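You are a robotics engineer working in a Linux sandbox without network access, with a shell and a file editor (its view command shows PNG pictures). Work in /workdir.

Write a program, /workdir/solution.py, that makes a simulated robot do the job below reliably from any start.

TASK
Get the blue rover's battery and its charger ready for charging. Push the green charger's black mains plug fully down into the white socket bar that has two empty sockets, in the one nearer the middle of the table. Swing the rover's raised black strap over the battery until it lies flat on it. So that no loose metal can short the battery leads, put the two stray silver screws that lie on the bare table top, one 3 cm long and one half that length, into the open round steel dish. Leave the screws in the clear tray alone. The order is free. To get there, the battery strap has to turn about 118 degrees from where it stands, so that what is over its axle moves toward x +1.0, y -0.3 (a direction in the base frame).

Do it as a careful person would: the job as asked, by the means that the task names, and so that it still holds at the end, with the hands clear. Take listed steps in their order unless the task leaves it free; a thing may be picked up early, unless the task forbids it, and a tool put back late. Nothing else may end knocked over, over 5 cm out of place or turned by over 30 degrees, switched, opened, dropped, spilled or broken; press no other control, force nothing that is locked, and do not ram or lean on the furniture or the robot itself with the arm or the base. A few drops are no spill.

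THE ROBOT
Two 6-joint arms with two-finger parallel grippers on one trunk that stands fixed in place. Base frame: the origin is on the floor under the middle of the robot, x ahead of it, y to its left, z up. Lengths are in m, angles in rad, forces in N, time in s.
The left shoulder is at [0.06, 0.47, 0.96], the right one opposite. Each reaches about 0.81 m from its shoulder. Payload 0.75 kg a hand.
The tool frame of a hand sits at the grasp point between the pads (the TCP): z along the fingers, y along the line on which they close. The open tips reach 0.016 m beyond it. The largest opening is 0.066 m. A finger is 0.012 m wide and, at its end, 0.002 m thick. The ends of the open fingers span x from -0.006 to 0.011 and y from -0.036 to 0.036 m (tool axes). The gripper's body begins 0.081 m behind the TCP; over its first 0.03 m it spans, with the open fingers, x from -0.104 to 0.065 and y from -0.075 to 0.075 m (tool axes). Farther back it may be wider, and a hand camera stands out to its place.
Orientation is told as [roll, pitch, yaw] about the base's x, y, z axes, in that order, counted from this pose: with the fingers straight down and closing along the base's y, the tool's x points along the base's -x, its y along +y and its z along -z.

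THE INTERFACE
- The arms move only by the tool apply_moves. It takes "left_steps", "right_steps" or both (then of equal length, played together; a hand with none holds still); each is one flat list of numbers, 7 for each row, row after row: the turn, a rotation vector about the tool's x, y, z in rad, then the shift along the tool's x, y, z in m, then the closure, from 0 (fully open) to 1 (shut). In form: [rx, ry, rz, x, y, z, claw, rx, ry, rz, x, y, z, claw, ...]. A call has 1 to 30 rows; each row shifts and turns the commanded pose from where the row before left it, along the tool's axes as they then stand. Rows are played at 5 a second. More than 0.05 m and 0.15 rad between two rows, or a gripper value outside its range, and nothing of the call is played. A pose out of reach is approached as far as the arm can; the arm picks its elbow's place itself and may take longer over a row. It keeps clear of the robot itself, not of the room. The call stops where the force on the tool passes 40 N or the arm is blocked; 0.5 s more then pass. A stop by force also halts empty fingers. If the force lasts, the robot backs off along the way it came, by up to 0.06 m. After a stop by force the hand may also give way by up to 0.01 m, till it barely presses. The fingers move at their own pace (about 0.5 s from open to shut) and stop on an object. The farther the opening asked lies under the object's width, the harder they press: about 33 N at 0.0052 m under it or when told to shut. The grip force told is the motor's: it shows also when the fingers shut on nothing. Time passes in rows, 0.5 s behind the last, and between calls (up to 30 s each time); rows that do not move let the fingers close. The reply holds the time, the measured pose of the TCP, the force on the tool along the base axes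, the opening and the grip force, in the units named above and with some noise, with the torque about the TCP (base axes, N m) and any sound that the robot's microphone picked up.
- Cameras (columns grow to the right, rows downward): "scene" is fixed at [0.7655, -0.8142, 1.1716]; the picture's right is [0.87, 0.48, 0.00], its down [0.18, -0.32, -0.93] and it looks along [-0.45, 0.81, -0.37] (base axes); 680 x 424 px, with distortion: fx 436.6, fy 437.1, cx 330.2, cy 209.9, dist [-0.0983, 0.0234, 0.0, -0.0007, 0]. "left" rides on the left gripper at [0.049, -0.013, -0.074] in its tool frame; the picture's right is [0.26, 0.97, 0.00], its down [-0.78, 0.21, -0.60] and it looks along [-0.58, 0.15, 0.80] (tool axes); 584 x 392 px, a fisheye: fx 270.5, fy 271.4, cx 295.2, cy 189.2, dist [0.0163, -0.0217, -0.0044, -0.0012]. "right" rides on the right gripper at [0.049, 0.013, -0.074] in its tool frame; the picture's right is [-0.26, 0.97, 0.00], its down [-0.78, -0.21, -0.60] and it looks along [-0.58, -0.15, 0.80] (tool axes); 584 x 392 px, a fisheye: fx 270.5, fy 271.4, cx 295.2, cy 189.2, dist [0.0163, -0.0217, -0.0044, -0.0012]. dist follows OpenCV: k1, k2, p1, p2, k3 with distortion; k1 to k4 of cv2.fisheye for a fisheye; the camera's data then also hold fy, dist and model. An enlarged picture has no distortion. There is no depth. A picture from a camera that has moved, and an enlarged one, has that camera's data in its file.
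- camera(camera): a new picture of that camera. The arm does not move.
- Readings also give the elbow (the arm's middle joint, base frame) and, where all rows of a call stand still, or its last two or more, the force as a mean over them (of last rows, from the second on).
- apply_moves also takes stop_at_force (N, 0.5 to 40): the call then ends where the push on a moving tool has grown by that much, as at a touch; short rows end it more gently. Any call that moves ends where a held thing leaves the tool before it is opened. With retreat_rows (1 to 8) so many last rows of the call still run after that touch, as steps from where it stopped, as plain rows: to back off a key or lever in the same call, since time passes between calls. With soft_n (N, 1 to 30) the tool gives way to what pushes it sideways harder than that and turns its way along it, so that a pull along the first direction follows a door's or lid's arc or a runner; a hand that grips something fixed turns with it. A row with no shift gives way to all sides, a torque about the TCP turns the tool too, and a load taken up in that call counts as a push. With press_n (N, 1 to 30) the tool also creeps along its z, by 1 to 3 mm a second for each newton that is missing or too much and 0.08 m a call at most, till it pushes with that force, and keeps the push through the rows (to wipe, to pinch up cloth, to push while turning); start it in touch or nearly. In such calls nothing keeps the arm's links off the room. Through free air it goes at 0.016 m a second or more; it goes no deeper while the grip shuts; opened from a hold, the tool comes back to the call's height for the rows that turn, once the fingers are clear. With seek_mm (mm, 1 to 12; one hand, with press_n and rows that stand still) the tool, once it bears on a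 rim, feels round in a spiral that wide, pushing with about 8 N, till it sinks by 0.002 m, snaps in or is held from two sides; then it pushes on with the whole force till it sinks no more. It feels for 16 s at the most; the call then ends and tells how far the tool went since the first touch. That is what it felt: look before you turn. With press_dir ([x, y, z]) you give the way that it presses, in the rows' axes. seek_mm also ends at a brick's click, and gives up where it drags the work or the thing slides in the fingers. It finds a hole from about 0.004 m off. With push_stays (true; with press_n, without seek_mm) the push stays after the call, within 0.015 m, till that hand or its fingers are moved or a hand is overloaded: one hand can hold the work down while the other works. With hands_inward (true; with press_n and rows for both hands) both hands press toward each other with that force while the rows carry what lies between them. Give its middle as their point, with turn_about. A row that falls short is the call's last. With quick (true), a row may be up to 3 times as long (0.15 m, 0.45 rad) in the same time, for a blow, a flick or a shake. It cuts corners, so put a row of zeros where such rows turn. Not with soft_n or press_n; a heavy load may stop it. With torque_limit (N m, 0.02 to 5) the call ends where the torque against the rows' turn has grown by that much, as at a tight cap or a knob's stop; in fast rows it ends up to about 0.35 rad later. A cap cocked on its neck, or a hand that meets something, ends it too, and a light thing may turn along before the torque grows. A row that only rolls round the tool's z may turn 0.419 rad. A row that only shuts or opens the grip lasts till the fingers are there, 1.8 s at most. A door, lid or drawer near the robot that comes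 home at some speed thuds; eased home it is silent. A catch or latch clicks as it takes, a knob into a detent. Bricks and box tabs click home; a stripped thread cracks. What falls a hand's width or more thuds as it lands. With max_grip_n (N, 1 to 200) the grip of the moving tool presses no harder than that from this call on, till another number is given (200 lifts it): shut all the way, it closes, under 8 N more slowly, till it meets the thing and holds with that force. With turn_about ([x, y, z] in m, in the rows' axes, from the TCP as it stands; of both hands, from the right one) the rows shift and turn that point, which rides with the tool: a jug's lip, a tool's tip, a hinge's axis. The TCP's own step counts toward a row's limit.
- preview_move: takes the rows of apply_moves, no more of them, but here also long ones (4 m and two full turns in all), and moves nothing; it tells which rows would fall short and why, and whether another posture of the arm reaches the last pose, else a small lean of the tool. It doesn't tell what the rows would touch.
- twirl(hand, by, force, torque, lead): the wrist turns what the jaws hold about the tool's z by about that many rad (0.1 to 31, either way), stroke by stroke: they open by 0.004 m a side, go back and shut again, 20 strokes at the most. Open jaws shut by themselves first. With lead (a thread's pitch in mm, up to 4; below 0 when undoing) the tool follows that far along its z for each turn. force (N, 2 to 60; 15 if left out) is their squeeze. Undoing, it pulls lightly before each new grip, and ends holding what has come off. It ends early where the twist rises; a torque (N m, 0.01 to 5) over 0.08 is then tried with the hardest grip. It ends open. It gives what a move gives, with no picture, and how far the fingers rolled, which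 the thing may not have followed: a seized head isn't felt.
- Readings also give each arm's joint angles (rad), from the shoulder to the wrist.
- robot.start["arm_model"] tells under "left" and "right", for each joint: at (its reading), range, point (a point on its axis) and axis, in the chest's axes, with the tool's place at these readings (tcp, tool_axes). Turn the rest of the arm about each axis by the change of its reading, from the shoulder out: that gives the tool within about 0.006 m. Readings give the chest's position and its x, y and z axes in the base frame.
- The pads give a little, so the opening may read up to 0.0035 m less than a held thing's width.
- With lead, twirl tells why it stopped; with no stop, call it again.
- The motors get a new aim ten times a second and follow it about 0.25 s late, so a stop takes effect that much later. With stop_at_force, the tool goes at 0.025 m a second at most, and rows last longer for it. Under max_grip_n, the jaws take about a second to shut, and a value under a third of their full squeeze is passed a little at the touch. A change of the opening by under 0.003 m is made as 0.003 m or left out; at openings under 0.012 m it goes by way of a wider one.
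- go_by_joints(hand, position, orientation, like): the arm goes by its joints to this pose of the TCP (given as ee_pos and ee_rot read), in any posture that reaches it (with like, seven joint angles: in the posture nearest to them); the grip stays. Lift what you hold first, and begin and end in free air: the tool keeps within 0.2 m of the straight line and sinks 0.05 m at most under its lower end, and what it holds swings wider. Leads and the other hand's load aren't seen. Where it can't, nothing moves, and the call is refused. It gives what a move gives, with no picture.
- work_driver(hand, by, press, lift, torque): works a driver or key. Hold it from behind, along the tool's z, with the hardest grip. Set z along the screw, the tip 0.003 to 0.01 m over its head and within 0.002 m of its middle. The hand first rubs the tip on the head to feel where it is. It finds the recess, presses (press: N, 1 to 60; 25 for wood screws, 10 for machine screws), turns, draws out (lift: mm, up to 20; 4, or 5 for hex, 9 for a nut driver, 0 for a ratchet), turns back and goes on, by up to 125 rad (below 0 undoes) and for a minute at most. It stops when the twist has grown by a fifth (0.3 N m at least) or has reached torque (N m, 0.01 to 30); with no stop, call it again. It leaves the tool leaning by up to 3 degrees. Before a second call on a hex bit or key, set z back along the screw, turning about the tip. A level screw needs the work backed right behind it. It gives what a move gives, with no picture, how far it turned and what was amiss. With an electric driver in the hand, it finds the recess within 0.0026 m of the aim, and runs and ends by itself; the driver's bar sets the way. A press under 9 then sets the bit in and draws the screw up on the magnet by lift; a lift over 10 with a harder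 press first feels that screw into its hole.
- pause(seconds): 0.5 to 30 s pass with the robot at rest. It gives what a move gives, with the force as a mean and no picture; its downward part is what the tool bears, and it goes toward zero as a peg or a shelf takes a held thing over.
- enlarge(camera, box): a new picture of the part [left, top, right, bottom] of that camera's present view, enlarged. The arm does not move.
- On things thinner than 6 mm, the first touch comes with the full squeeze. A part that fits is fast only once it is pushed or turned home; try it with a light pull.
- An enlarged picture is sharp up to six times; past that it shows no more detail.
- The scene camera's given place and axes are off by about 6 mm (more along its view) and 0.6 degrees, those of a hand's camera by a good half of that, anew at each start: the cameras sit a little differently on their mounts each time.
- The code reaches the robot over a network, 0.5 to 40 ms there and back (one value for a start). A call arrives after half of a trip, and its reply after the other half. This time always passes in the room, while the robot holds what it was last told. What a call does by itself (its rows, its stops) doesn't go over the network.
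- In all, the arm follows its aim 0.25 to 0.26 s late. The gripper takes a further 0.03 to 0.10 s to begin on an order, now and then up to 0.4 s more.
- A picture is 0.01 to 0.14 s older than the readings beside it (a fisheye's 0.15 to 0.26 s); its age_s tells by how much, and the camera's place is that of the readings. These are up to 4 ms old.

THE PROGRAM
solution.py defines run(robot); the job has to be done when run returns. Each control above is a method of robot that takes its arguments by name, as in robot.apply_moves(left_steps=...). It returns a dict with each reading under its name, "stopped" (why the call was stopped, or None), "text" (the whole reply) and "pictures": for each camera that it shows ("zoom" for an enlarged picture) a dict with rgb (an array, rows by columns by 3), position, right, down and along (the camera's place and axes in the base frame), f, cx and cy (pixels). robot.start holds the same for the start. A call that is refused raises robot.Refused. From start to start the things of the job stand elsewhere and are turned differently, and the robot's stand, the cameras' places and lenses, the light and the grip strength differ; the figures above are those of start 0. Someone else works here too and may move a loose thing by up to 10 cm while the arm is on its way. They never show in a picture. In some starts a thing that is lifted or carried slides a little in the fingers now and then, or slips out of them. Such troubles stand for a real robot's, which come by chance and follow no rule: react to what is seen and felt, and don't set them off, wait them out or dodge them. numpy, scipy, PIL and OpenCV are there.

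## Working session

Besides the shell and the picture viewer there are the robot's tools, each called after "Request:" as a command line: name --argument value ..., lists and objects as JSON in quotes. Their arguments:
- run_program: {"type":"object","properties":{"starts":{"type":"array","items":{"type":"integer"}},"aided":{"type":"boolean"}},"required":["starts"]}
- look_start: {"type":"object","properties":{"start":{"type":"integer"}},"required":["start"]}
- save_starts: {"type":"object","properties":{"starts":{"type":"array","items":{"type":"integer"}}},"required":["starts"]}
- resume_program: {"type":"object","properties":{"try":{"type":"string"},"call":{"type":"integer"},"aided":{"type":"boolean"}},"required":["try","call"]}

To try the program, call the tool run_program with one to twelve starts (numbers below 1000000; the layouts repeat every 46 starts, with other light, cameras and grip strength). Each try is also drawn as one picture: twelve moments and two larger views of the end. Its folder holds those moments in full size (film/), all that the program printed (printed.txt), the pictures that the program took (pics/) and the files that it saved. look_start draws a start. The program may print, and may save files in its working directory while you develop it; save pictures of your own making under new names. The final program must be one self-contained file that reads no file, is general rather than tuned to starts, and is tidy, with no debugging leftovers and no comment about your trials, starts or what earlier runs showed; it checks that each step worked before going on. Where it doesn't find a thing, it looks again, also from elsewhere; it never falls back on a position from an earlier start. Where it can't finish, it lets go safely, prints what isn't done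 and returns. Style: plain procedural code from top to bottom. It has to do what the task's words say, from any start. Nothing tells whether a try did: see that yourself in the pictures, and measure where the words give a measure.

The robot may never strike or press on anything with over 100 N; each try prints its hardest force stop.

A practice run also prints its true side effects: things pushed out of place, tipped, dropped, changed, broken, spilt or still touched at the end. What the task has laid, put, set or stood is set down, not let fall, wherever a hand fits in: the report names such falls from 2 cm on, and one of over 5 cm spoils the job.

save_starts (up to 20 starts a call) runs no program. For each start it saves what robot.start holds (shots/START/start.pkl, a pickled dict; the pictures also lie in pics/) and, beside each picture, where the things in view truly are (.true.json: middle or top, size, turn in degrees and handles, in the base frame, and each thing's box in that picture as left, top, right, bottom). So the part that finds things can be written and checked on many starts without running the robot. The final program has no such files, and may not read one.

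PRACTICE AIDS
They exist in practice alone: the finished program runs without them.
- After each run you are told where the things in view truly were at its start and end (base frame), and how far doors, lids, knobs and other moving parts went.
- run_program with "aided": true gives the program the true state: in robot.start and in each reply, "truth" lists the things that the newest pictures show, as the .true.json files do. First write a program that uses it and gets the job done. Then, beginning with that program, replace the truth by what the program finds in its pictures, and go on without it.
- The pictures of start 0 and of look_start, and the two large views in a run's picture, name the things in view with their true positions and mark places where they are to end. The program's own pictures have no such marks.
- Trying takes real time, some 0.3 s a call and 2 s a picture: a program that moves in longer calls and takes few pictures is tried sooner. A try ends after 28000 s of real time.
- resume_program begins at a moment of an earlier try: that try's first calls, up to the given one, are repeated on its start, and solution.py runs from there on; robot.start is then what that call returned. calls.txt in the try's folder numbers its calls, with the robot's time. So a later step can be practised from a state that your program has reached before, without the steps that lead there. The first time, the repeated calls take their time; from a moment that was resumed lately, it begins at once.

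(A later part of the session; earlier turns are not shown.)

```bash
cd /workdir && ls && cat src/a_core.py
```

```text
dev
pics
runs
shots
solution.py
src
start0
"""Plugs the charger in, clears two stray screws into the dish and folds the battery strap down.

Each arm first calibrates itself from its own camera. From then on all poses are true poses in the
base frame. A hand's pose is (tip, rot), where tip lies midway between the ends of the fingers.
"""
from types import SimpleNamespace

import cv2
import numpy as np
from scipy import ndimage
from scipy.optimize import least_squares
from scipy.spatial.transform import Rotation

# The robot.
UPPER_ARM, FOREARM, WRIST_TO_TIP, TCP_TO_TIP = 0.3059, 0.3, 0.2158, 0.016
ELBOW_KINK = 0.1959
FULL_OPENING = 0.066
FINGERS_DOWN = np.diag([-1.0, 1.0, -1.0])
TOOL_ON_WRIST = np.array([[0.0, 0.0, 1.0], [0.0, 1.0, 0.0], [-1.0, 0.0, 0.0]])
X, Y, UP = np.eye(3)

TABLE = 0.74


class Trouble(Exception):
    """A step did not work."""


# ---------------------------------------------------------------- geometry

def turn(vector):
    return Rotation.from_rotvec(vector).as_matrix()


def turn_vector(matrix):
    return Rotation.from_matrix(matrix).as_rotvec()


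def unit(v):
    return v / np.linalg.norm(v, axis=-1, keepdims=True)


def heading_of(v):
    return np.arctan2(v[1], v[0])


def along(angle):
    return np.array([np.cos(angle), np.sin(angle), 0.0])


def wrapped(angle, period=2 * np.pi):
    return (angle + period / 2) % period - period / 2


def forward(arm, q):
    """The hand's pose at six joint angles."""
    base = turn(UP * arm.side * q[0])
    upper = base @ turn(Y * (q[1] + ELBOW_KINK - np.pi / 2))
    fore = base @ turn(Y * (q[1] + q[2] - np.pi / 2))
    wrist = Rotation.from_euler("XYX", [arm.side * q[3], q[4], arm.side * q[5]]).as_matrix()
    rot = fore @ wrist @ TOOL_ON_WRIST
    return arm.shoulder + upper[:, 0] * UPPER_ARM + fore[:, 0] * FOREARM + rot[:, 2] * WRIST_TO_TIP, rot


def inverse(arm, tip, rot):
    """The joint angles for a pose; a stretched arm where the pose is too far off."""
    wrist = tip - rot[:, 2] * WRIST_TO_TIP - arm.shoulder
    span = min(np.linalg.norm(wrist), UPPER_ARM + FOREARM - 1e-6)
    bend = np.arccos((span ** 2 - UPPER_ARM ** 2 - FOREARM ** 2) / (2 * UPPER_ARM * FOREARM))
    rise = np.arcsin(unit(wrist)[2]) + np.arctan2(FOREARM * np.sin(bend), UPPER_ARM + FOREARM * np.cos(bend))
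    shoulder, elbow = np.pi / 2 - ELBOW_KINK - rise, bend + ELBOW_KINK
    fore = turn(UP * heading_of(wrist)) @ turn(Y * (shoulder + elbow - np.pi / 2))
    roll, pitch, twist = Rotation.from_matrix(fore.T @ rot @ TOOL_ON_WRIST.T).as_euler("XYX")
    return np.array([arm.side * heading_of(wrist), shoulder, elbow, arm.side * roll, pitch, arm.side * twist])


def reachable(arm, tip, rot):
    """True if the pose keeps clear of the joints' ends and of the stretched arm and wrist."""
    q = inverse(arm, tip, rot) - arm.offset
    return q[1] < 1.17 and 0.68 < q[2] < 2.7 and abs(q[3]) < 1.3 and 0.2 < q[4] < 2.05 and abs(q[5]) < 2.8


def outward(arm, point):
    return heading_of(point - arm.shoulder)


def leaning(arm, point, yaw, lean=0.0, sideways=0.0):
    """Fingers down at this yaw, then leant so that they point away from the shoulder."""
    out = outward(arm, point)
    return turn(along(out) * sideways) @ turn(along(out - np.pi / 2) * lean) @ turn(UP * yaw) @ FINGERS_DOWN


# ---------------------------------------------------------------- moving

def new_arm(robot, name):
    side = 1 if name == "right" else -1
    start = robot.start
    arm = SimpleNamespace(robot=robot, name=name, side=side, reply=start, closure=0.0, offset=np.zeros(6),
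                          heading=np.ones(6), extra_lead=np.zeros((2, 6)))
    arm.shoulder = np.array(start["arm_model"][name]["point"][1]) + start["chest position"]
    tip, rot = arm.sent = read_pose(arm)
    picture = start["pictures"][name]
    arm.mount = rot.T @ (picture["position"] - tip), rot.T @ picture_axes(picture)
    arm.aim = joints(arm)
    return arm


def read_pose(arm):
    """The hand's pose as the motors tell it."""
    rot = Rotation.from_euler("xyz", arm.reply[arm.name + "_ee_rot"]).as_matrix() @ FINGERS_DOWN
    return arm.reply[arm.name + "_ee_pos"] + rot[:, 2] * TCP_TO_TIP, rot


def joints(arm):
    return inverse(arm, *read_pose(arm)) + arm.offset


def pose(arm):
    return forward(arm, joints(arm))


def opening(arm):
    return arm.reply[arm.name + "_grip_width"]


def lead(arm, q):
    """How far each joint's command has to run ahead to overcome its friction and sag."""
    reach = np.linalg.norm((forward(arm, q)[0] - arm.shoulder)[:2]) - 0.38
    sag = np.array([0, -0.0095 - 0.04 * reach, 0.002 + 0.02 * reach, 0, 0, 0])
    friction = np.array([0.003, 0.018 + 0.022 * reach, 0.008, 0.004, 0.004, 0.004])
    return sag + arm.heading * friction + np.where(arm.heading > 0, *arm.extra_lead)


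def send(arm, poses, rest=0, **options):
    """Commands these poses in turn, then some rows of rest. False if the robot stopped on the way."""
    rows = []
    for tip, rot in poses:
        last_tip, last_rot = arm.sent
        shift = tip - last_tip - (rot - last_rot)[:, 2] * TCP_TO_TIP
        twist = turn_vector(last_rot.T @ rot)
        count = int(max(np.linalg.norm(shift) / 0.048, np.linalg.norm(twist) / 0.145)) + 1
        for k in range(count):
            rows.append([*twist / count, *(last_rot @ turn(twist * k / count)).T @ shift / count, arm.closure])
        arm.sent = tip, rot
    rows += [[0.0] * 6 + [arm.closure]] * rest
    for first in range(0, len(rows), 30):
        steps = [float(value) for row in rows[first:first + 30] for value in row]
        arm.reply = arm.robot.apply_moves(**{arm.name + "_steps": steps}, **options)
        if arm.reply["stopped"] or "out of reach" in arm.reply["text"]:
            arm.sent, arm.aim = read_pose(arm), joints(arm)
            return False
    return True


def follow(arm, path, free=True, **options):
    """Leads the joints along a path. In free air it also learns how far they trail."""
    poses, driven = [], np.zeros(6)
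    for q in path:
        step = q - arm.aim
        heading = np.where(np.abs(step) > 2e-4, np.sign(step), arm.heading)
        driven = np.where(heading == arm.heading, driven, 0) + np.abs(step)
        arm.heading, arm.aim = heading, q
        poses.append(forward(arm, q - arm.offset + lead(arm, q)))
    done = send(arm, poses, **options)
    if done and free:
        short = np.clip(arm.aim - joints(arm), -0.01, 0.01) * (driven > 0) * 0.7
        arm.extra_lead[(arm.heading < 0).astype(int), np.arange(6)] += short
        arm.extra_lead = np.clip(arm.extra_lead, -0.03, 0.03)
    return done


def eased(steps):
    """Fractions of a way of so many steps, with a slower start and end."""
    t = np.linspace(0, 1, int(steps * 1.25) + 2)[1:]
    return t - 0.4 * np.sin(2 * np.pi * t) / (2 * np.pi)


def glide(arm, tip, rot=None, step=0.03, **options):
    """Moves the fingertips along a straight line, with the wrist turning the way its joints allow."""
    start_tip, start_rot = forward(arm, arm.aim)
    rot = start_rot if rot is None else rot
    start, goal = arm.aim, inverse(arm, tip, rot)
    path = []
    for t in eased(max(np.linalg.norm(tip - start_tip) / step, np.abs(goal - start)[3:].max() / (4 * step))):
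        between = forward(arm, start + (goal - start) * t)[1]
        path.append(inverse(arm, start_tip + (tip - start_tip) * t, between))
    return follow(arm, path, **options)


def swing(arm, tip, rot, **options):
    """Moves joint by joint, for long ways high over the table."""
    start, goal = arm.aim, inverse(arm, tip, rot)
    steps = max(np.linalg.norm(tip - forward(arm, start)[0]) / 0.035, np.abs(goal - start).max() / 0.11)
    return follow(arm, [start + (goal - start) * t for t in eased(steps)], **options)


def settle(arm, tolerance=0.001, tries=5):
    """Corrects the joints until the hand stands at its aim."""
    goal = arm.aim
    for _ in range(tries):
        now = joints(arm)
        if np.linalg.norm(pose(arm)[0] - forward(arm, goal)[0]) < tolerance and np.abs(goal - now).max() < 0.01:
            break
        arm.aim = np.where(np.abs(goal - now) > 0.0012, now, goal)
        follow(arm, [goal], rest=1)
    arm.aim = goal


def set_fingers(arm, width, **options):
    arm.closure = float(np.clip(1 - width / FULL_OPENING, 0, 1))
    send(arm, [], rest=4, **options)


def wake(arm):
    """Raises the hand a little by an absolute move, so that the commanded pose is known."""
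    tip, rot = read_pose(arm)
    tcp = np.array([tip[0], tip[1], 1.04])
    arm.reply = arm.robot.go_by_joints(hand=arm.name, position=tcp.tolist(), orientation=[0.0, 0.0, 0.0])
    arm.sent, arm.aim = (tcp - UP * TCP_TO_TIP, FINGERS_DOWN), joints(arm)


# ---------------------------------------------------------------- looking

def picture_axes(picture):
    return Rotation.from_matrix(np.transpose([picture["right"], picture["down"], picture["along"]])).as_matrix()


def place_camera(arm, shot):
    """Gives a shot the camera's place and axes, from the joint readings that it was taken at."""
    shot.hand = tip, rot = forward(arm, shot.readings + arm.offset)
    shot.eye, shot.axes = tip + rot @ arm.mount[0], rot @ arm.mount[1]
    return shot


def as_shot(arm, picture):
    shot = SimpleNamespace(rgb=picture["rgb"], focal=np.array([picture["f"], picture.get("fy", picture["f"])]),
                           centre=np.array([picture["cx"], picture["cy"]]), dist=picture.get("dist"),
                           readings=inverse(arm, *read_pose(arm)), opening=opening(arm))
    return place_camera(arm, shot)


def look(arm):
    """A whole picture of the hand's camera, once the arm is at rest."""
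    arm.reply = arm.robot.pause(seconds=0.5)
    return as_shot(arm, arm.robot.camera(camera=arm.name)["pictures"][arm.name])


def zoom(arm, point, radius):
    """An enlarged picture of what lies within radius of a point, once the arm is at rest."""
    arm.reply = arm.robot.pause(seconds=0.5)
    whole = as_shot(arm, arm.robot.start["pictures"][arm.name])
    size = np.array(whole.rgb.shape[1::-1])
    half = np.clip(whole.focal[0] * np.arctan(radius / np.linalg.norm(point - whole.eye)), 30, 150)
    middle = np.clip(project(whole, point), half, size - half)
    box = [int(value) for value in (*middle - half, *middle + half)]
    return as_shot(arm, arm.robot.enlarge(camera=arm.name, box=box)["pictures"]["zoom"])


def fisheye_radius(shot, angle):
    return angle * np.polyval([*shot.dist[::-1], 1], angle ** 2)


def to_pixels(shot, local):
    """Pixels of points given in the camera's own axes."""
    if shot.dist is None:
        return local[..., :2] / np.maximum(local[..., 2:], 1e-6) * shot.focal + shot.centre
    off_axis = np.linalg.norm(local[..., :2], axis=-1, keepdims=True) + 1e-12
    angle = np.minimum(np.arctan2(off_axis, local[..., 2:]), 1.3)
    return local[..., :2] / off_axis * fisheye_radius(shot, angle) * shot.focal + shot.centre


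def project(shot, points):
    return to_pixels(shot, (points - shot.eye) @ shot.axes)


def local_rays(shot, pixels):
    flat = (pixels - shot.centre) / shot.focal
    if shot.dist is not None:
        radius = np.linalg.norm(flat, axis=-1, keepdims=True) + 1e-12
        angles = np.linspace(0, 1.3, 400)
        flat = flat / radius * np.tan(np.interp(radius, fisheye_radius(shot, angles), angles))
    return unit(np.concatenate([flat, np.ones_like(flat[..., :1])], axis=-1))


def on_level(shot, pixels, height):
    """Where the pixels' rays meet a level plane."""
    rays = local_rays(shot, pixels) @ shot.axes.T
    return shot.eye + rays * (height - shot.eye[2]) / np.minimum(rays[..., 2:], -1e-3)


def level_grid(middle, half, cell):
    """Points of a level square, laid out like a picture with x to the right and y downward."""
    offsets = np.arange(-round(half / cell), round(half / cell) + 1) * cell
    return middle + offsets[None, :, None] * X + offsets[:, None, None] * Y


def sample(image, pixels, fill=0):
    pixels = pixels.astype(np.float32)
    return cv2.remap(image, pixels[..., 0], pixels[..., 1], cv2.INTER_LINEAR, borderValue=(fill,) * 3)


def stance(arm, point, distance, twist=0.0, sideways=0.0):
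    """The most upright pose from which the camera sees a point, clear of the fingers, at this distance."""
    sight = arm.mount[1] @ unit(np.array([0.0, -0.33, 1.0]))
    for lean in np.arange(-0.15, 1.1, 0.05):
        rot = leaning(arm, point, outward(arm, point) + twist, lean, sideways)
        tip = point - rot @ (sight * distance + arm.mount[0])
        if reachable(arm, tip, rot):
            return tip, rot
    return None
```

```bash
cd /workdir && cat src/z_tour.py dev/wrap.py && ls dev runs runs/007_start0 runs/007_start0/pics | head -120
```

```text
def run(robot):
    left, right = new_arm(robot, "left"), new_arm(robot, "right")
    wake(left); wake(right)
    print('sync', (inverse(left,*left.sent)-joints(left)).round(3), (inverse(right,*right.sent)-joints(right)).round(3))
    L=[];Rr=[];Z=[];E=[]
    for x,y,d,tw,sw in [(0.45,0.2,0.27,0.0,0.0),(0.55,0.2,0.3,1.0,0.25),(0.55,0.32,0.27,1.5,-0.2),(0.42,0.34,0.27,0.5,0.3),(0.45,0.28,0.33,-0.6,-0.3),(0.62,0.28,0.3,-1.1,0.2),(0.62,0.15,0.3,0,-0.25),(0.5,0.27,0.27,0.5,0)]:
        p=np.array([x,y,0.84]);s=stance(left,p,d,tw,sw)
        if s is None: print('none',x,y);continue
        swing(left,*s);L.append(look(left));E.append(left.aim-joints(left))
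    L.append(zoom(left,p,0.11))
    swing(left,np.array([0.33,0.45,1.05]),FINGERS_DOWN)
    stops=[(0.42,-0.1,0.0,0.25),(0.42,-0.26,-1.0,-0.2),(0.42,-0.42,0.2,0.3),(0.56,-0.42,1.2,-0.25),(0.70,-0.42,0.3,0.2),(0.70,-0.26,-0.7,0.0),(0.56,-0.26,-1.3,0.3),(0.56,-0.1,0.0,-0.3),(0.70,-0.1,0.7,0.2),(0.66,0.04,0,0),(0.52,0.04,1.0,0.2)]
    for x,y,tw,sw in stops:
        p=np.array([x,y,TABLE]);s=stance(right,p,0.29,tw,sw)
        if s is None: print('none',x,y);continue
        swing(right,*s);Rr.append(look(right));Z.append(zoom(right,p,0.11));E.append(right.aim-joints(right))
    for s in L+Rr+Z: pass
    import pickle
    pickle.dump(dict(L=L,R=Rr,Z=Z,E=E,truth=robot.start.get('truth'),start={k:v for k,v in robot.start.items()}),open('tour.pkl','wb'))


_inner_run = run
def run(robot):
    import pickle, traceback, time, sys, io
    log = []
    class Tap:
        start = robot.start
        Refused = robot.Refused
        truth = {t['name']: t for t in robot.start.get('truth', [])}
        def __getattr__(self, name):
            def call(**k):
                r = getattr(robot, name)(**k)
                for t in r.get('truth', []) or []: Tap.truth[t['name']] = t
                log.append((name, k, r))
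                return r
            return call
    global CALLS
    CALLS = log
    try:
        _inner_run(Tap())
    finally:
        pickle.dump((robot.start, log, Tap.truth), open('calls.pkl', 'wb'))
dev:
a.png
a0.png
a5.png
anchor.py
b.png
ba.py
ba0.txt
ba1.txt
ba2.txt
c.png
fing.py
fing2.py
fitk.py
geo.py
lib0.py
lib1.py
m0.png
m12.png
m18.png
m24.png
m6.png
mont.py
summ.py
t1.py
wrap.py

runs:
003_start0
004_start0
004_start1
004_start2
005_start0
005_start1
005_start2
006_start0
006_start5
007_start0
007_start1
007_start13
007_start28
007_start3
007_start4
007_start5
007_start8

runs/007_start0:
calls.pkl
calls.txt
film
film.png
pics
printed.txt
solution.py
tour.pkl

runs/007_start0/pics:
000_left.json
000_left.png
000_right.json
000_right.png
000_scene.json
000_scene.png
006_left.json
006_left.png
009_left.json
009_left.png
013_left.json
013_left.png
016_left.json
016_left.png
020_left.json
020_left.png
023_left.json
023_left.png
027_left.json
027_left.png
030_left.json
030_left.png
033_zoom.json
033_zoom.png
038_right.json
038_right.png
040_zoom.json
040_zoom.png
044_right.json
044_right.png
046_zoom.json
046_zoom.png
050_right.json
050_right.png
052_zoom.json
052_zoom.png
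056_right.json
056_right.png
058_zoom.json
058_zoom.png
061_right.json
061_right.png
064_zoom.json
064_zoom.png
067_right.json
067_right.png
070_zoom.json
070_zoom.png
073_right.json
073_right.png
075_zoom.json
075_zoom.png
079_right.json
079_right.png
081_zoom.json
081_zoom.png
085_right.json
085_right.png
087_zoom.json
087_zoom.png
091_right.json
091_right.png
093_zoom.json
```

```bash
cd /workdir && cat dev/mont.py dev/ba.py dev/fitk.py dev/fing.py; cat runs/007_start0/printed.txt; cat shots/0/pics/000_scene.true.json | head -80
```

```text
import sys
from PIL import Image, ImageDraw
def mont(out,files,cols=2,scale=1.0):
    ims=[Image.open(f).convert('RGB') for f in files]
    if scale!=1: ims=[i.resize((int(i.width*scale),int(i.height*scale)),Image.LANCZOS) for i in ims]
    w=max(i.width for i in ims);h=max(i.height for i in ims)
    rows=(len(ims)+cols-1)//cols
    m=Image.new('RGB',(w*cols,h*rows))
    d=ImageDraw.Draw(m)
    for k,i in enumerate(ims):
        m.paste(i,(w*(k%cols),h*(k//cols)))
        d.text((w*(k%cols)+2,h*(k//cols)+2),'/'.join(files[k].split('/')[-3::2]),fill=(0,255,0))
    m.save(out)
if __name__=='__main__':
    mont(sys.argv[1],sys.argv[4:],int(sys.argv[2]),float(sys.argv[3]))
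import sys; sys.path.insert(0,'/workdir/dev')
from geo import *
from scipy.optimize import least_squares
from scipy.sparse import lil_matrix
def topview(p,z=0.76,res=0.0008,c=(0.58,-0.1),half=0.42):
    n=int(2*half/res); g=(np.arange(n)-n/2)*res
    X,Y=np.meshgrid(c[0]+g,c[1]-g); P=np.c_[X.ravel(),Y.ravel(),np.full(X.size,z)]
    uv=proj(p,P).reshape(n,n,2).astype(np.float32)
    im=cv2.remap(p['rgb'],uv[...,0],uv[...,1],cv2.INTER_CUBIC)
    return im,uv
def run(log,fmask):
    sift=cv2.SIFT_create(3000,contrastThreshold=0.02); F=[]
    for e in log:
        p=e['pic']; im,uv=topview(p)
        m=cv2.remap(fmask,uv[...,0],uv[...,1],cv2.INTER_NEAREST)
        kp,de=sift.detectAndCompute(cv2.cvtColor(im,cv2.COLOR_RGB2GRAY),m)
        xy=np.array([k.pt for k in kp],np.float32)
        px=np.c_[cv2.remap(uv[...,0],xy[:,:1],xy[:,1:],cv2.INTER_LINEAR),cv2.remap(uv[...,1],xy[:,:1],xy[:,1:],cv2.INTER_LINEAR)]
        F.append((xy,px,de,rays(p,px)))
    par={}
    def find(a):
        while par.setdefault(a,a)!=a: a=par[a]
        return a
    bf=cv2.BFMatcher()
    for i in range(len(log)):
        for j in range(i):
            ms=[a for a,b in bf.knnMatch(F[i][2],F[j][2],k=2) if a.distance<0.65*b.distance and np.linalg.norm(F[i][0][a.queryIdx]-F[j][0][a.trainIdx])<70]
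            if len(ms)<12: continue
            A=F[i][3][[m.queryIdx for m in ms]];B=F[j][3][[m.trainIdx for m in ms]]
            E,inl=cv2.findEssentialMat(A[:,:2]/A[:,2:],B[:,:2]/B[:,2:],np.eye(3),cv2.RANSAC,0.999,0.004)
            if inl is None: continue
            for m,o in zip(ms,inl.ravel()):
                if o: par[find((i,m.queryIdx))]=find((j,m.trainIdx))
    T={}
    for a in list(par): T.setdefault(find(a),[]).append(a)
    T=[t for t in T.values() if len(t)>=3 and len({a for a,b in t})==len(t) and np.ptp([log[a]['pic']['position'] for a,b in t],axis=0).max()>0.04]
    return F,T
def solve(log,F,T):
    C=np.array([e['pic']['position'] for e in log]);Rs=np.array([camR(e['pic']) for e in log]);n=len(log)
    ci=np.array([a for t in T for a,b in t]);pi=np.array([k for k,t in enumerate(T) for _ in t]);D=np.array([F[a][3][b] for t in T for a,b in t])
    W=np.einsum('nij,nj->ni',Rs[ci],D);P0=C[ci]+W*((0.76-C[ci,2])/W[:,2])[:,None]
    X=np.array([np.median(P0[pi==k],0) for k in range(len(T))])
    Cn=C.copy();R=Rs.copy();m=len(T)
    def skew(v):
        S=np.zeros(v.shape[:-1]+(3,3));S[...,0,1]=-v[...,2];S[...,0,2]=v[...,1];S[...,1,2]=-v[...,0];return S-np.swapaxes(S,-1,-2)
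    for it in range(60):
        v=X[pi]-Cn[ci];d=np.linalg.norm(v,axis=1);u=v/d[:,None];W=np.einsum('nij,nj->ni',R[ci],D)
        r=(u-W)*270;e=np.linalg.norm(r,axis=1);sc=max(0.35,6*0.8**it);w=1/(1+(e/sc)**2)
        Jp=(np.eye(3)-u[:,:,None]*u[:,None,:])/d[:,None,None]*270;Jc=np.concatenate([skew(W)*270,-Jp],2)
        U=np.zeros((n,6,6));np.add.at(U,ci,np.einsum('n,nki,nkj->nij',w,Jc,Jc));V=np.zeros((m,3,3));np.add.at(V,pi,np.einsum('n,nki,nkj->nij',w,Jp,Jp))
        gc=np.zeros((n,6));np.add.at(gc,ci,np.einsum('n,nki,nk->ni',w,Jc,r));gp=np.zeros((m,3));np.add.at(gp,pi,np.einsum('n,nki,nk->ni',w,Jp,r))
        pr=np.array([1,1,1,10,10,10.])**2*4;U+=np.diag(pr);gc+=pr*np.c_[Rot.from_matrix(R@np.swapaxes(Rs,1,2)).as_rotvec(),Cn-C]
        V+=np.eye(3)*300;B=np.zeros((n,6,m,3));B[ci,:,pi,:]=np.einsum('n,nki,nkj->nij',w,Jc,Jp);B=B.reshape(6*n,m,3)
        Vi=np.linalg.inv(V);BV=np.einsum('amj,mjk->amk',B,Vi).reshape(6*n,-1);B=B.reshape(6*n,-1)
        S=-BV@B.T
        for k in range(n): S[6*k:6*k+6,6*k:6*k+6]+=U[k]
        dc=-np.linalg.solve(S,gc.ravel()-BV@gp.ravel());dp=-np.einsum('mij,mj->mi',Vi,gp+(B.T@dc).reshape(m,3));dc=dc.reshape(n,6)
        R=Rot.from_rotvec(dc[:,:3]).as_matrix()@R;Cn+=dc[:,3:];X+=np.clip(dp,-0.05,0.05)
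    print('tracks',len(T),'obs',len(ci),'median res',np.median(e))
    return Cn,R,X
if __name__=='__main__':
    d=sys.argv[1]
    st,log=pickle.load(open(d+"/log.pkl","rb"))[:2]
    g=np.array([e['pic']['rgb'].mean(2) for e in log]); fm=(np.percentile(g,85,axis=0)>70).astype(np.uint8)
    fm=cv2.erode(fm,np.ones((11,11),np.uint8))*255
    F,T=run(log,fm); C,R,X=solve(log,F,T)
    pickle.dump((C,R,X),open(d+'/ba.pkl','wb'))
    for e,c,r in zip(log,C,R):
        p,Rt=pose(e['last'],e['hand']); Rc=camR(e['pic']); dR=r@Rc.T
        tcp=c+dR@(p-e['pic']['position'])
        print(np.round(p,3),np.round(e['last'][e['hand']+'_joint angles'],2)[[0,1,3,4,5,6]],'rot base',np.round(np.degrees(Rot.from_matrix(dR).as_rotvec()),1),'dTCP',np.round((tcp-p)*1000,1))
import sys; sys.path.insert(0,'/workdir/dev')
from geo import camR
from lib1 import *
from scipy.optimize import least_squares
np.set_printoptions(linewidth=200,suppress=True,precision=2)
def aligned(d):
    st,log=pickle.load(open(d+'/log.pkl','rb'))[:2];C,R,X=pickle.load(open(d+'/ba.pkl','rb'));a=pickle.load(open(d+'/anch.pkl','rb'))
    c0=np.array([0.5,-0.2,0.77])
    def G(x,P): return c0+(1+x[6])*(P-c0)@rv(x[:3]).T+x[3:6]
    def res(x):
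        Y={k:G(x,v[0]) for k,v in a.items()};P={k:v[1] for k,v in a.items()}
        m=(Y['hA']+Y['hB'])/2;m2=(Y['hC']+Y['hD'])/2
        return np.r_[(m-(P['hA']+P['hB'])/2)[:2],(m-m2)[[0,2]],Y['start']-P['start'],(Y['main']-P['main'])*[1,1,0.3],(Y['yel']-P['yel'])*[.5,.1,.1]]*1000
    s=least_squares(res,np.zeros(7));x=s.x
    print('gauge',np.degrees(x[:3]),x[3:]*1000,'res',s.fun)
    for k in a: print('  ',k,G(x,a[k][0])*1000,end='')
    print()
    return st,log,G(x,C),rv(x[:3])@R,G(x,X)
if __name__=='__main__':
  for d in sys.argv[1:]:
    st,log,C,R,X=aligned(d)
    h,e=np.histogram(X[:,2],np.arange(0.73,0.75,0.001));print(h)
    q=np.array([joints(e['last'],'right') for e in log]);cmd=np.array([e['cmd'] for e in log])
    E=[]
    for e,c,r in zip(log,C,R):
        p,Rt=pose(e['last'],'right');dR=r@camR(e['pic']).T;tcp=c+dR@(p-e['pic']['position'])
        E.append(np.r_[np.degrees(Rot.from_matrix(dR).as_rotvec()),(tcp-p)*1000])
    E=np.array(E);print('mean',E.mean(0),'std',E.std(0))
    p,Rt=pose(log[0]['last'],'right');c0=np.array([0.049,0.013,-0.074]);M0=Rt.T@camR(log[0]['pic'])
    def tq(qq):
        out=[]
        for j in range(6):
            def U(q):
                A=Rz(q[0]);el=SH['right']+(A@Ry(q[1]+OFF-np.pi/2))[:,0]*L1;p,Rr=fk('right',q);w=p-Rr[:,2]*L3
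                return 1.0*el[2]+0.8*w[2]+0.6*(p-Rr[:,2]*0.1)[2]
            dq=np.eye(6)[j]*1e-4;out.append(-(U(qq+dq)-U(qq))/1e-4*9.81)
        return np.array(out)
    TQ=np.array([tq(x) for x in q]);SG=np.sign(np.diff(np.r_[q[:1],q],axis=0))
    for name,use in (('off',[0,1]),('off+grav',[0,1,2]),('off+grav+back',[0,1,2,3]),('+scale',[0,1,2,3,4]),('+base',[0,1,2,3,5]),('+sin',[0,1,2,3,6,7])):
        def res(y):
            x=np.zeros((8,6));x[use]=y.reshape(-1,6);out=[]
            for k in range(len(log)):
                p,Rr=fk('right',q[k]+x[0]+x[2]*TQ[k]+x[3]*SG[k]+x[4]*(q[k]-q.mean(0))+x[6]*np.sin(q[k])+x[7]*np.cos(q[k]))
                p=SH['right']+rv(x[5,:3])@(p-SH['right'])+x[5,3:];Rr=rv(x[5,:3])@Rr
                out.append(np.r_[(p+Rr@(c0+x[1,3:])-C[k])*1000,np.degrees(Rot.from_matrix(Rr@rv(x[1,:3])@M0@R[k].T).as_rotvec())*3])
            return np.r_[np.ravel(out),y*10]
        s=least_squares(res,np.zeros(6*len(use)),loss='soft_l1');f=s.fun[:6*len(log)].reshape(-1,6)
        print(name,'rms mm',f[:,:3].std(0),'deg',f[:,3:].std(0)/3)
        if name in('off+grav+back','+scale'): print(s.x.reshape(-1,6)*1000)
import sys; sys.path.insert(0,'/workdir/dev')
from geo import *
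from scipy.optimize import least_squares
from scipy import ndimage as ndi
np.set_printoptions(linewidth=200,suppress=True,precision=2)
def rv(v): return Rot.from_rotvec(v).as_matrix()
def nominal(h):
    s=1 if h=='right' else -1
    M=np.array([[-0.2565*s,0.9665,0],[-0.776,-0.206*s,-0.596],[-0.5765,-0.153*s,0.8026]]).T
    u,_,v=np.linalg.svd(M);return np.array([0.049,0.013*s,-0.074]),u@v
def sdf(gray,thr,up=2):
    g=cv2.resize(gray.astype(np.float32),None,fx=up,fy=up,interpolation=cv2.INTER_CUBIC)
    m=(g<thr).astype(np.uint8)
    d=cv2.distanceTransform(1-m,cv2.DIST_L2,5)-cv2.distanceTransform(m,cv2.DIST_L2,5);d=d-0.5*np.sign(d)
    d=cv2.GaussianBlur(d,(0,0),1)/up
    return lambda uv: ndi.map_coordinates(d,((uv[:,::-1]+0.5)*up-0.5).T,order=1,mode='nearest')
def pts(m,w):
    xn,xf,z,y0,sx,ox,oy,th=m
    out=[]
    for s in (1,-1):
        y=w/2+y0
        for t in np.linspace(0.1,0.9,5): out.append([xn+(xf-xn)*t,s*y,z])
        for t in np.linspace(0.002,0.012,5): out.append([xf+sx*t,s*y,z-t])
        for t in np.linspace(0.001,0.012,6): out.append([xn+ox*t,s*(y+th+oy*t),z-t])
    return np.array(out)
if __name__=='__main__':
  for st_ in (0,5):
    st,log,zl=pickle.load(open(f'runs/006_start{st_}/log.pkl','rb'))
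    F=[z for z in zl if z['tag']=='finger'][:3]
    S=[sdf(z['pic']['rgb'].mean(2),110) for z in F];W=[z['last']['right_grip_width'] for z in F]
    c0,M0=nominal('right')
    def res(x,show=False):
        m=[0.006,x[0],0.016,*x[1:6]];out=[]
        for z,s,w in zip(F,S,W):
            uv=proj_c(z['pic'],(pts(m,w)-c0-x[6:9])@(rv(x[9:12])@M0));out.append(s(uv))
        return np.r_[np.concatenate(out),x[9:12]*50]
    x=np.array([-0.006,0,0,0,0.4,0.0015,0,0,0,0,0,0.])
    for f in (20,5,1,0.5): r=least_squares(res,x,loss='cauchy',f_scale=f,x_scale=[.001,.001,.05,.05,.05,.001]+[.001]*3+[.01]*3);x=r.x
    print(x*1000,np.median(np.abs(r.fun)));print(r.fun[:32])
sync [-0.    -0.009 -0.022 -0.001  0.012 -0.   ] [-0.002 -0.031  0.002  0.    -0.004  0.001]
{"time_s": 0.0, "things": [{"name": "battery charger plug", "centre": [0.516, -0.228, 0.761], "size": [0.036, 0.04, 0.043], "yaw": -20.0, "tilt": 2, "foot_top_z": [0.739, 0.784], "box": [353, 281, 383, 311]}, {"name": "socket", "centre": [0.402, -0.31, 0.768], "size": [0.084, 0.084, 0.022], "yaw": 90.0, "tilt": 0, "foot_top_z": [0.757, 0.779], "box": [251, 277, 318, 314]}, {"name": "battery strap", "centre": [0.522, 0.259, 0.88], "handles": [[0.517, 0.26, 0.903]], "moves": "turns", "axis": [-0.25, -0.97, 0.0], "pivot": [0.537, 0.255, 0.853], "now": 120.0, "shut_open": [-3.0, 170.0], "box": [445, 151, 457, 177]}, {"name": "long screw", "centre": [0.581, -0.152, 0.742], "size": [0.03, 0.006, 0.006], "yaw": -73.0, "tilt": 3, "foot_top_z": [0.739, 0.746], "box": [416, 290, 420, 302]}, {"name": "steel parts dish", "centre": [0.619, -0.243, 0.752], "size": [0.09, 0.088, 0.023], "yaw": 154.0, "tilt": 0, "foot_top_z": [0.74, 0.763], "box": [395, 303, 453, 343]}, {"name": "short screw", "centre": [0.492, -0.411, 0.742], "size": [0.014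, 0.006, 0.006], "yaw": 83.0, "tilt": 6, "foot_top_z": [0.739, 0.746], "box": [294, 364, 303, 372]}, {"name": "balance wire", "centre": [0.5, 0.121, 0.798], "corners": [[0.501, 0.027, 0.743], [0.501, 0.027, 0.743], [0.529, 0.196, 0.853], [0.503, 0.186, 0.859]], "top_z": 0.859, "box": [410, 177, 434, 246]}, {"name": "balance wire", "centre": [0.503, 0.119, 0.799], "corners": [[0.504, 0.027, 0.743], [0.504, 0.027, 0.743], [0.531, 0.196, 0.853], [0.506, 0.183, 0.86]], "top_z": 0.86, "box": [411, 177, 447, 247]}, {"name": "balance wire", "centre": [0.506, 0.118, 0.798], "corners": [[0.508, 0.027, 0.743], [0.508, 0.027, 0.743], [0.532, 0.195, 0.853], [0.508, 0.182, 0.859]], "top_z": 0.86, "box": [412, 177, 441, 247]}, {"name": "balance wire", "centre": [0.508, 0.118, 0.798], "corners": [[0.511, 0.027, 0.743], [0.511, 0.027, 0.743], [0.534, 0.195, 0.853], [0.51, 0.181, 0.859]], "top_z": 0.86, "box": [414, 178, 449, 248]}, {"name": "balance board", "centre": [0.39, 0.055, 0.744], "size": [0.03, 0.04, 0.008], "yaw": 90.0, "tilt": 0, "foot_top_z": [0.74, 0.748], "box": [361, 226, 378, 233]}, {"name": "start button", "centre": [0.457, -0.038, 0.788], "handles": [[0.457, -0.038, 0.79]], "moves": "slides", "axis": [0.0, 0.0, -1.0], "now": -0.0, "shut_open": [0.0, 0.002], "box": [377, 233, 383, 238]}, {"name": "balance board lead", "centre": [0.394, 0.011, 0.746], "corners": [[0.39, 0.04, 0.744], [0.4, -0.017, 0.752], [0.4, -0.017, 0.752], [0.39, 0.04, 0.744]], "top_z": 0.752}, {"name": "battery power lead", "centre": [0.534, 0.092, 0.799], "corners": [[0.528, 0.194, 0.847], [0.544, -0.008, 0.746], [0.544, -0.008, 0.746], [0.528, 0.194, 0.847]], "top_z": 0.848, "box": [424, 182, 446, 255]}, {"name": "battery return lead", "centre": [0.545, 0.09, 0.796], "corners": [[0.536, 0.19, 0.844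], [0.555, -0.008, 0.746], [0.555, -0.008, 0.746], [0.536, 0.19, 0.844]], "top_z": 0.844, "box": [429, 184, 450, 257]}, {"name": "charger mode switch", "centre": [0.457, -0.08, 0.789], "handles": [[0.457, -0.08, 0.79]], "moves": "slides", "axis": [0.0, 1.0, 0.0], "now": 0.0, "shut_open": [0.0, 0.01], "box": [370, 240, 375, 245]}]}
```

View /workdir/start0/pics/000_scene.png

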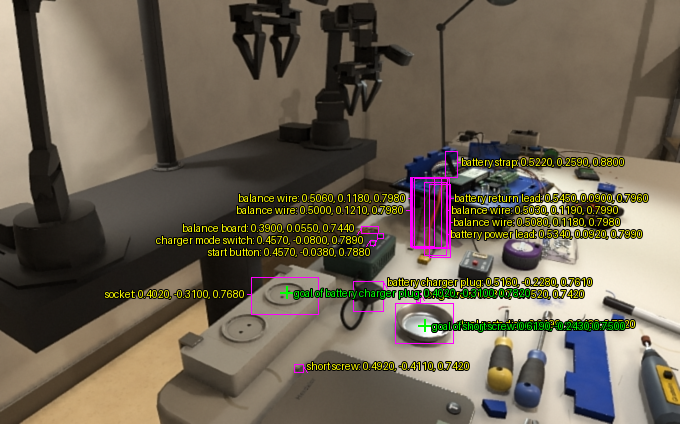

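```bash
cd /workdir && python3 dev/mont.py dev/a.png 3 0.9 runs/007_start0/pics/0[3-9]*_right.png && python3 dev/mont.py dev/b.png 4 0.7 runs/007_start0/pics/*_zoom.png
```

```text
(no output)
```

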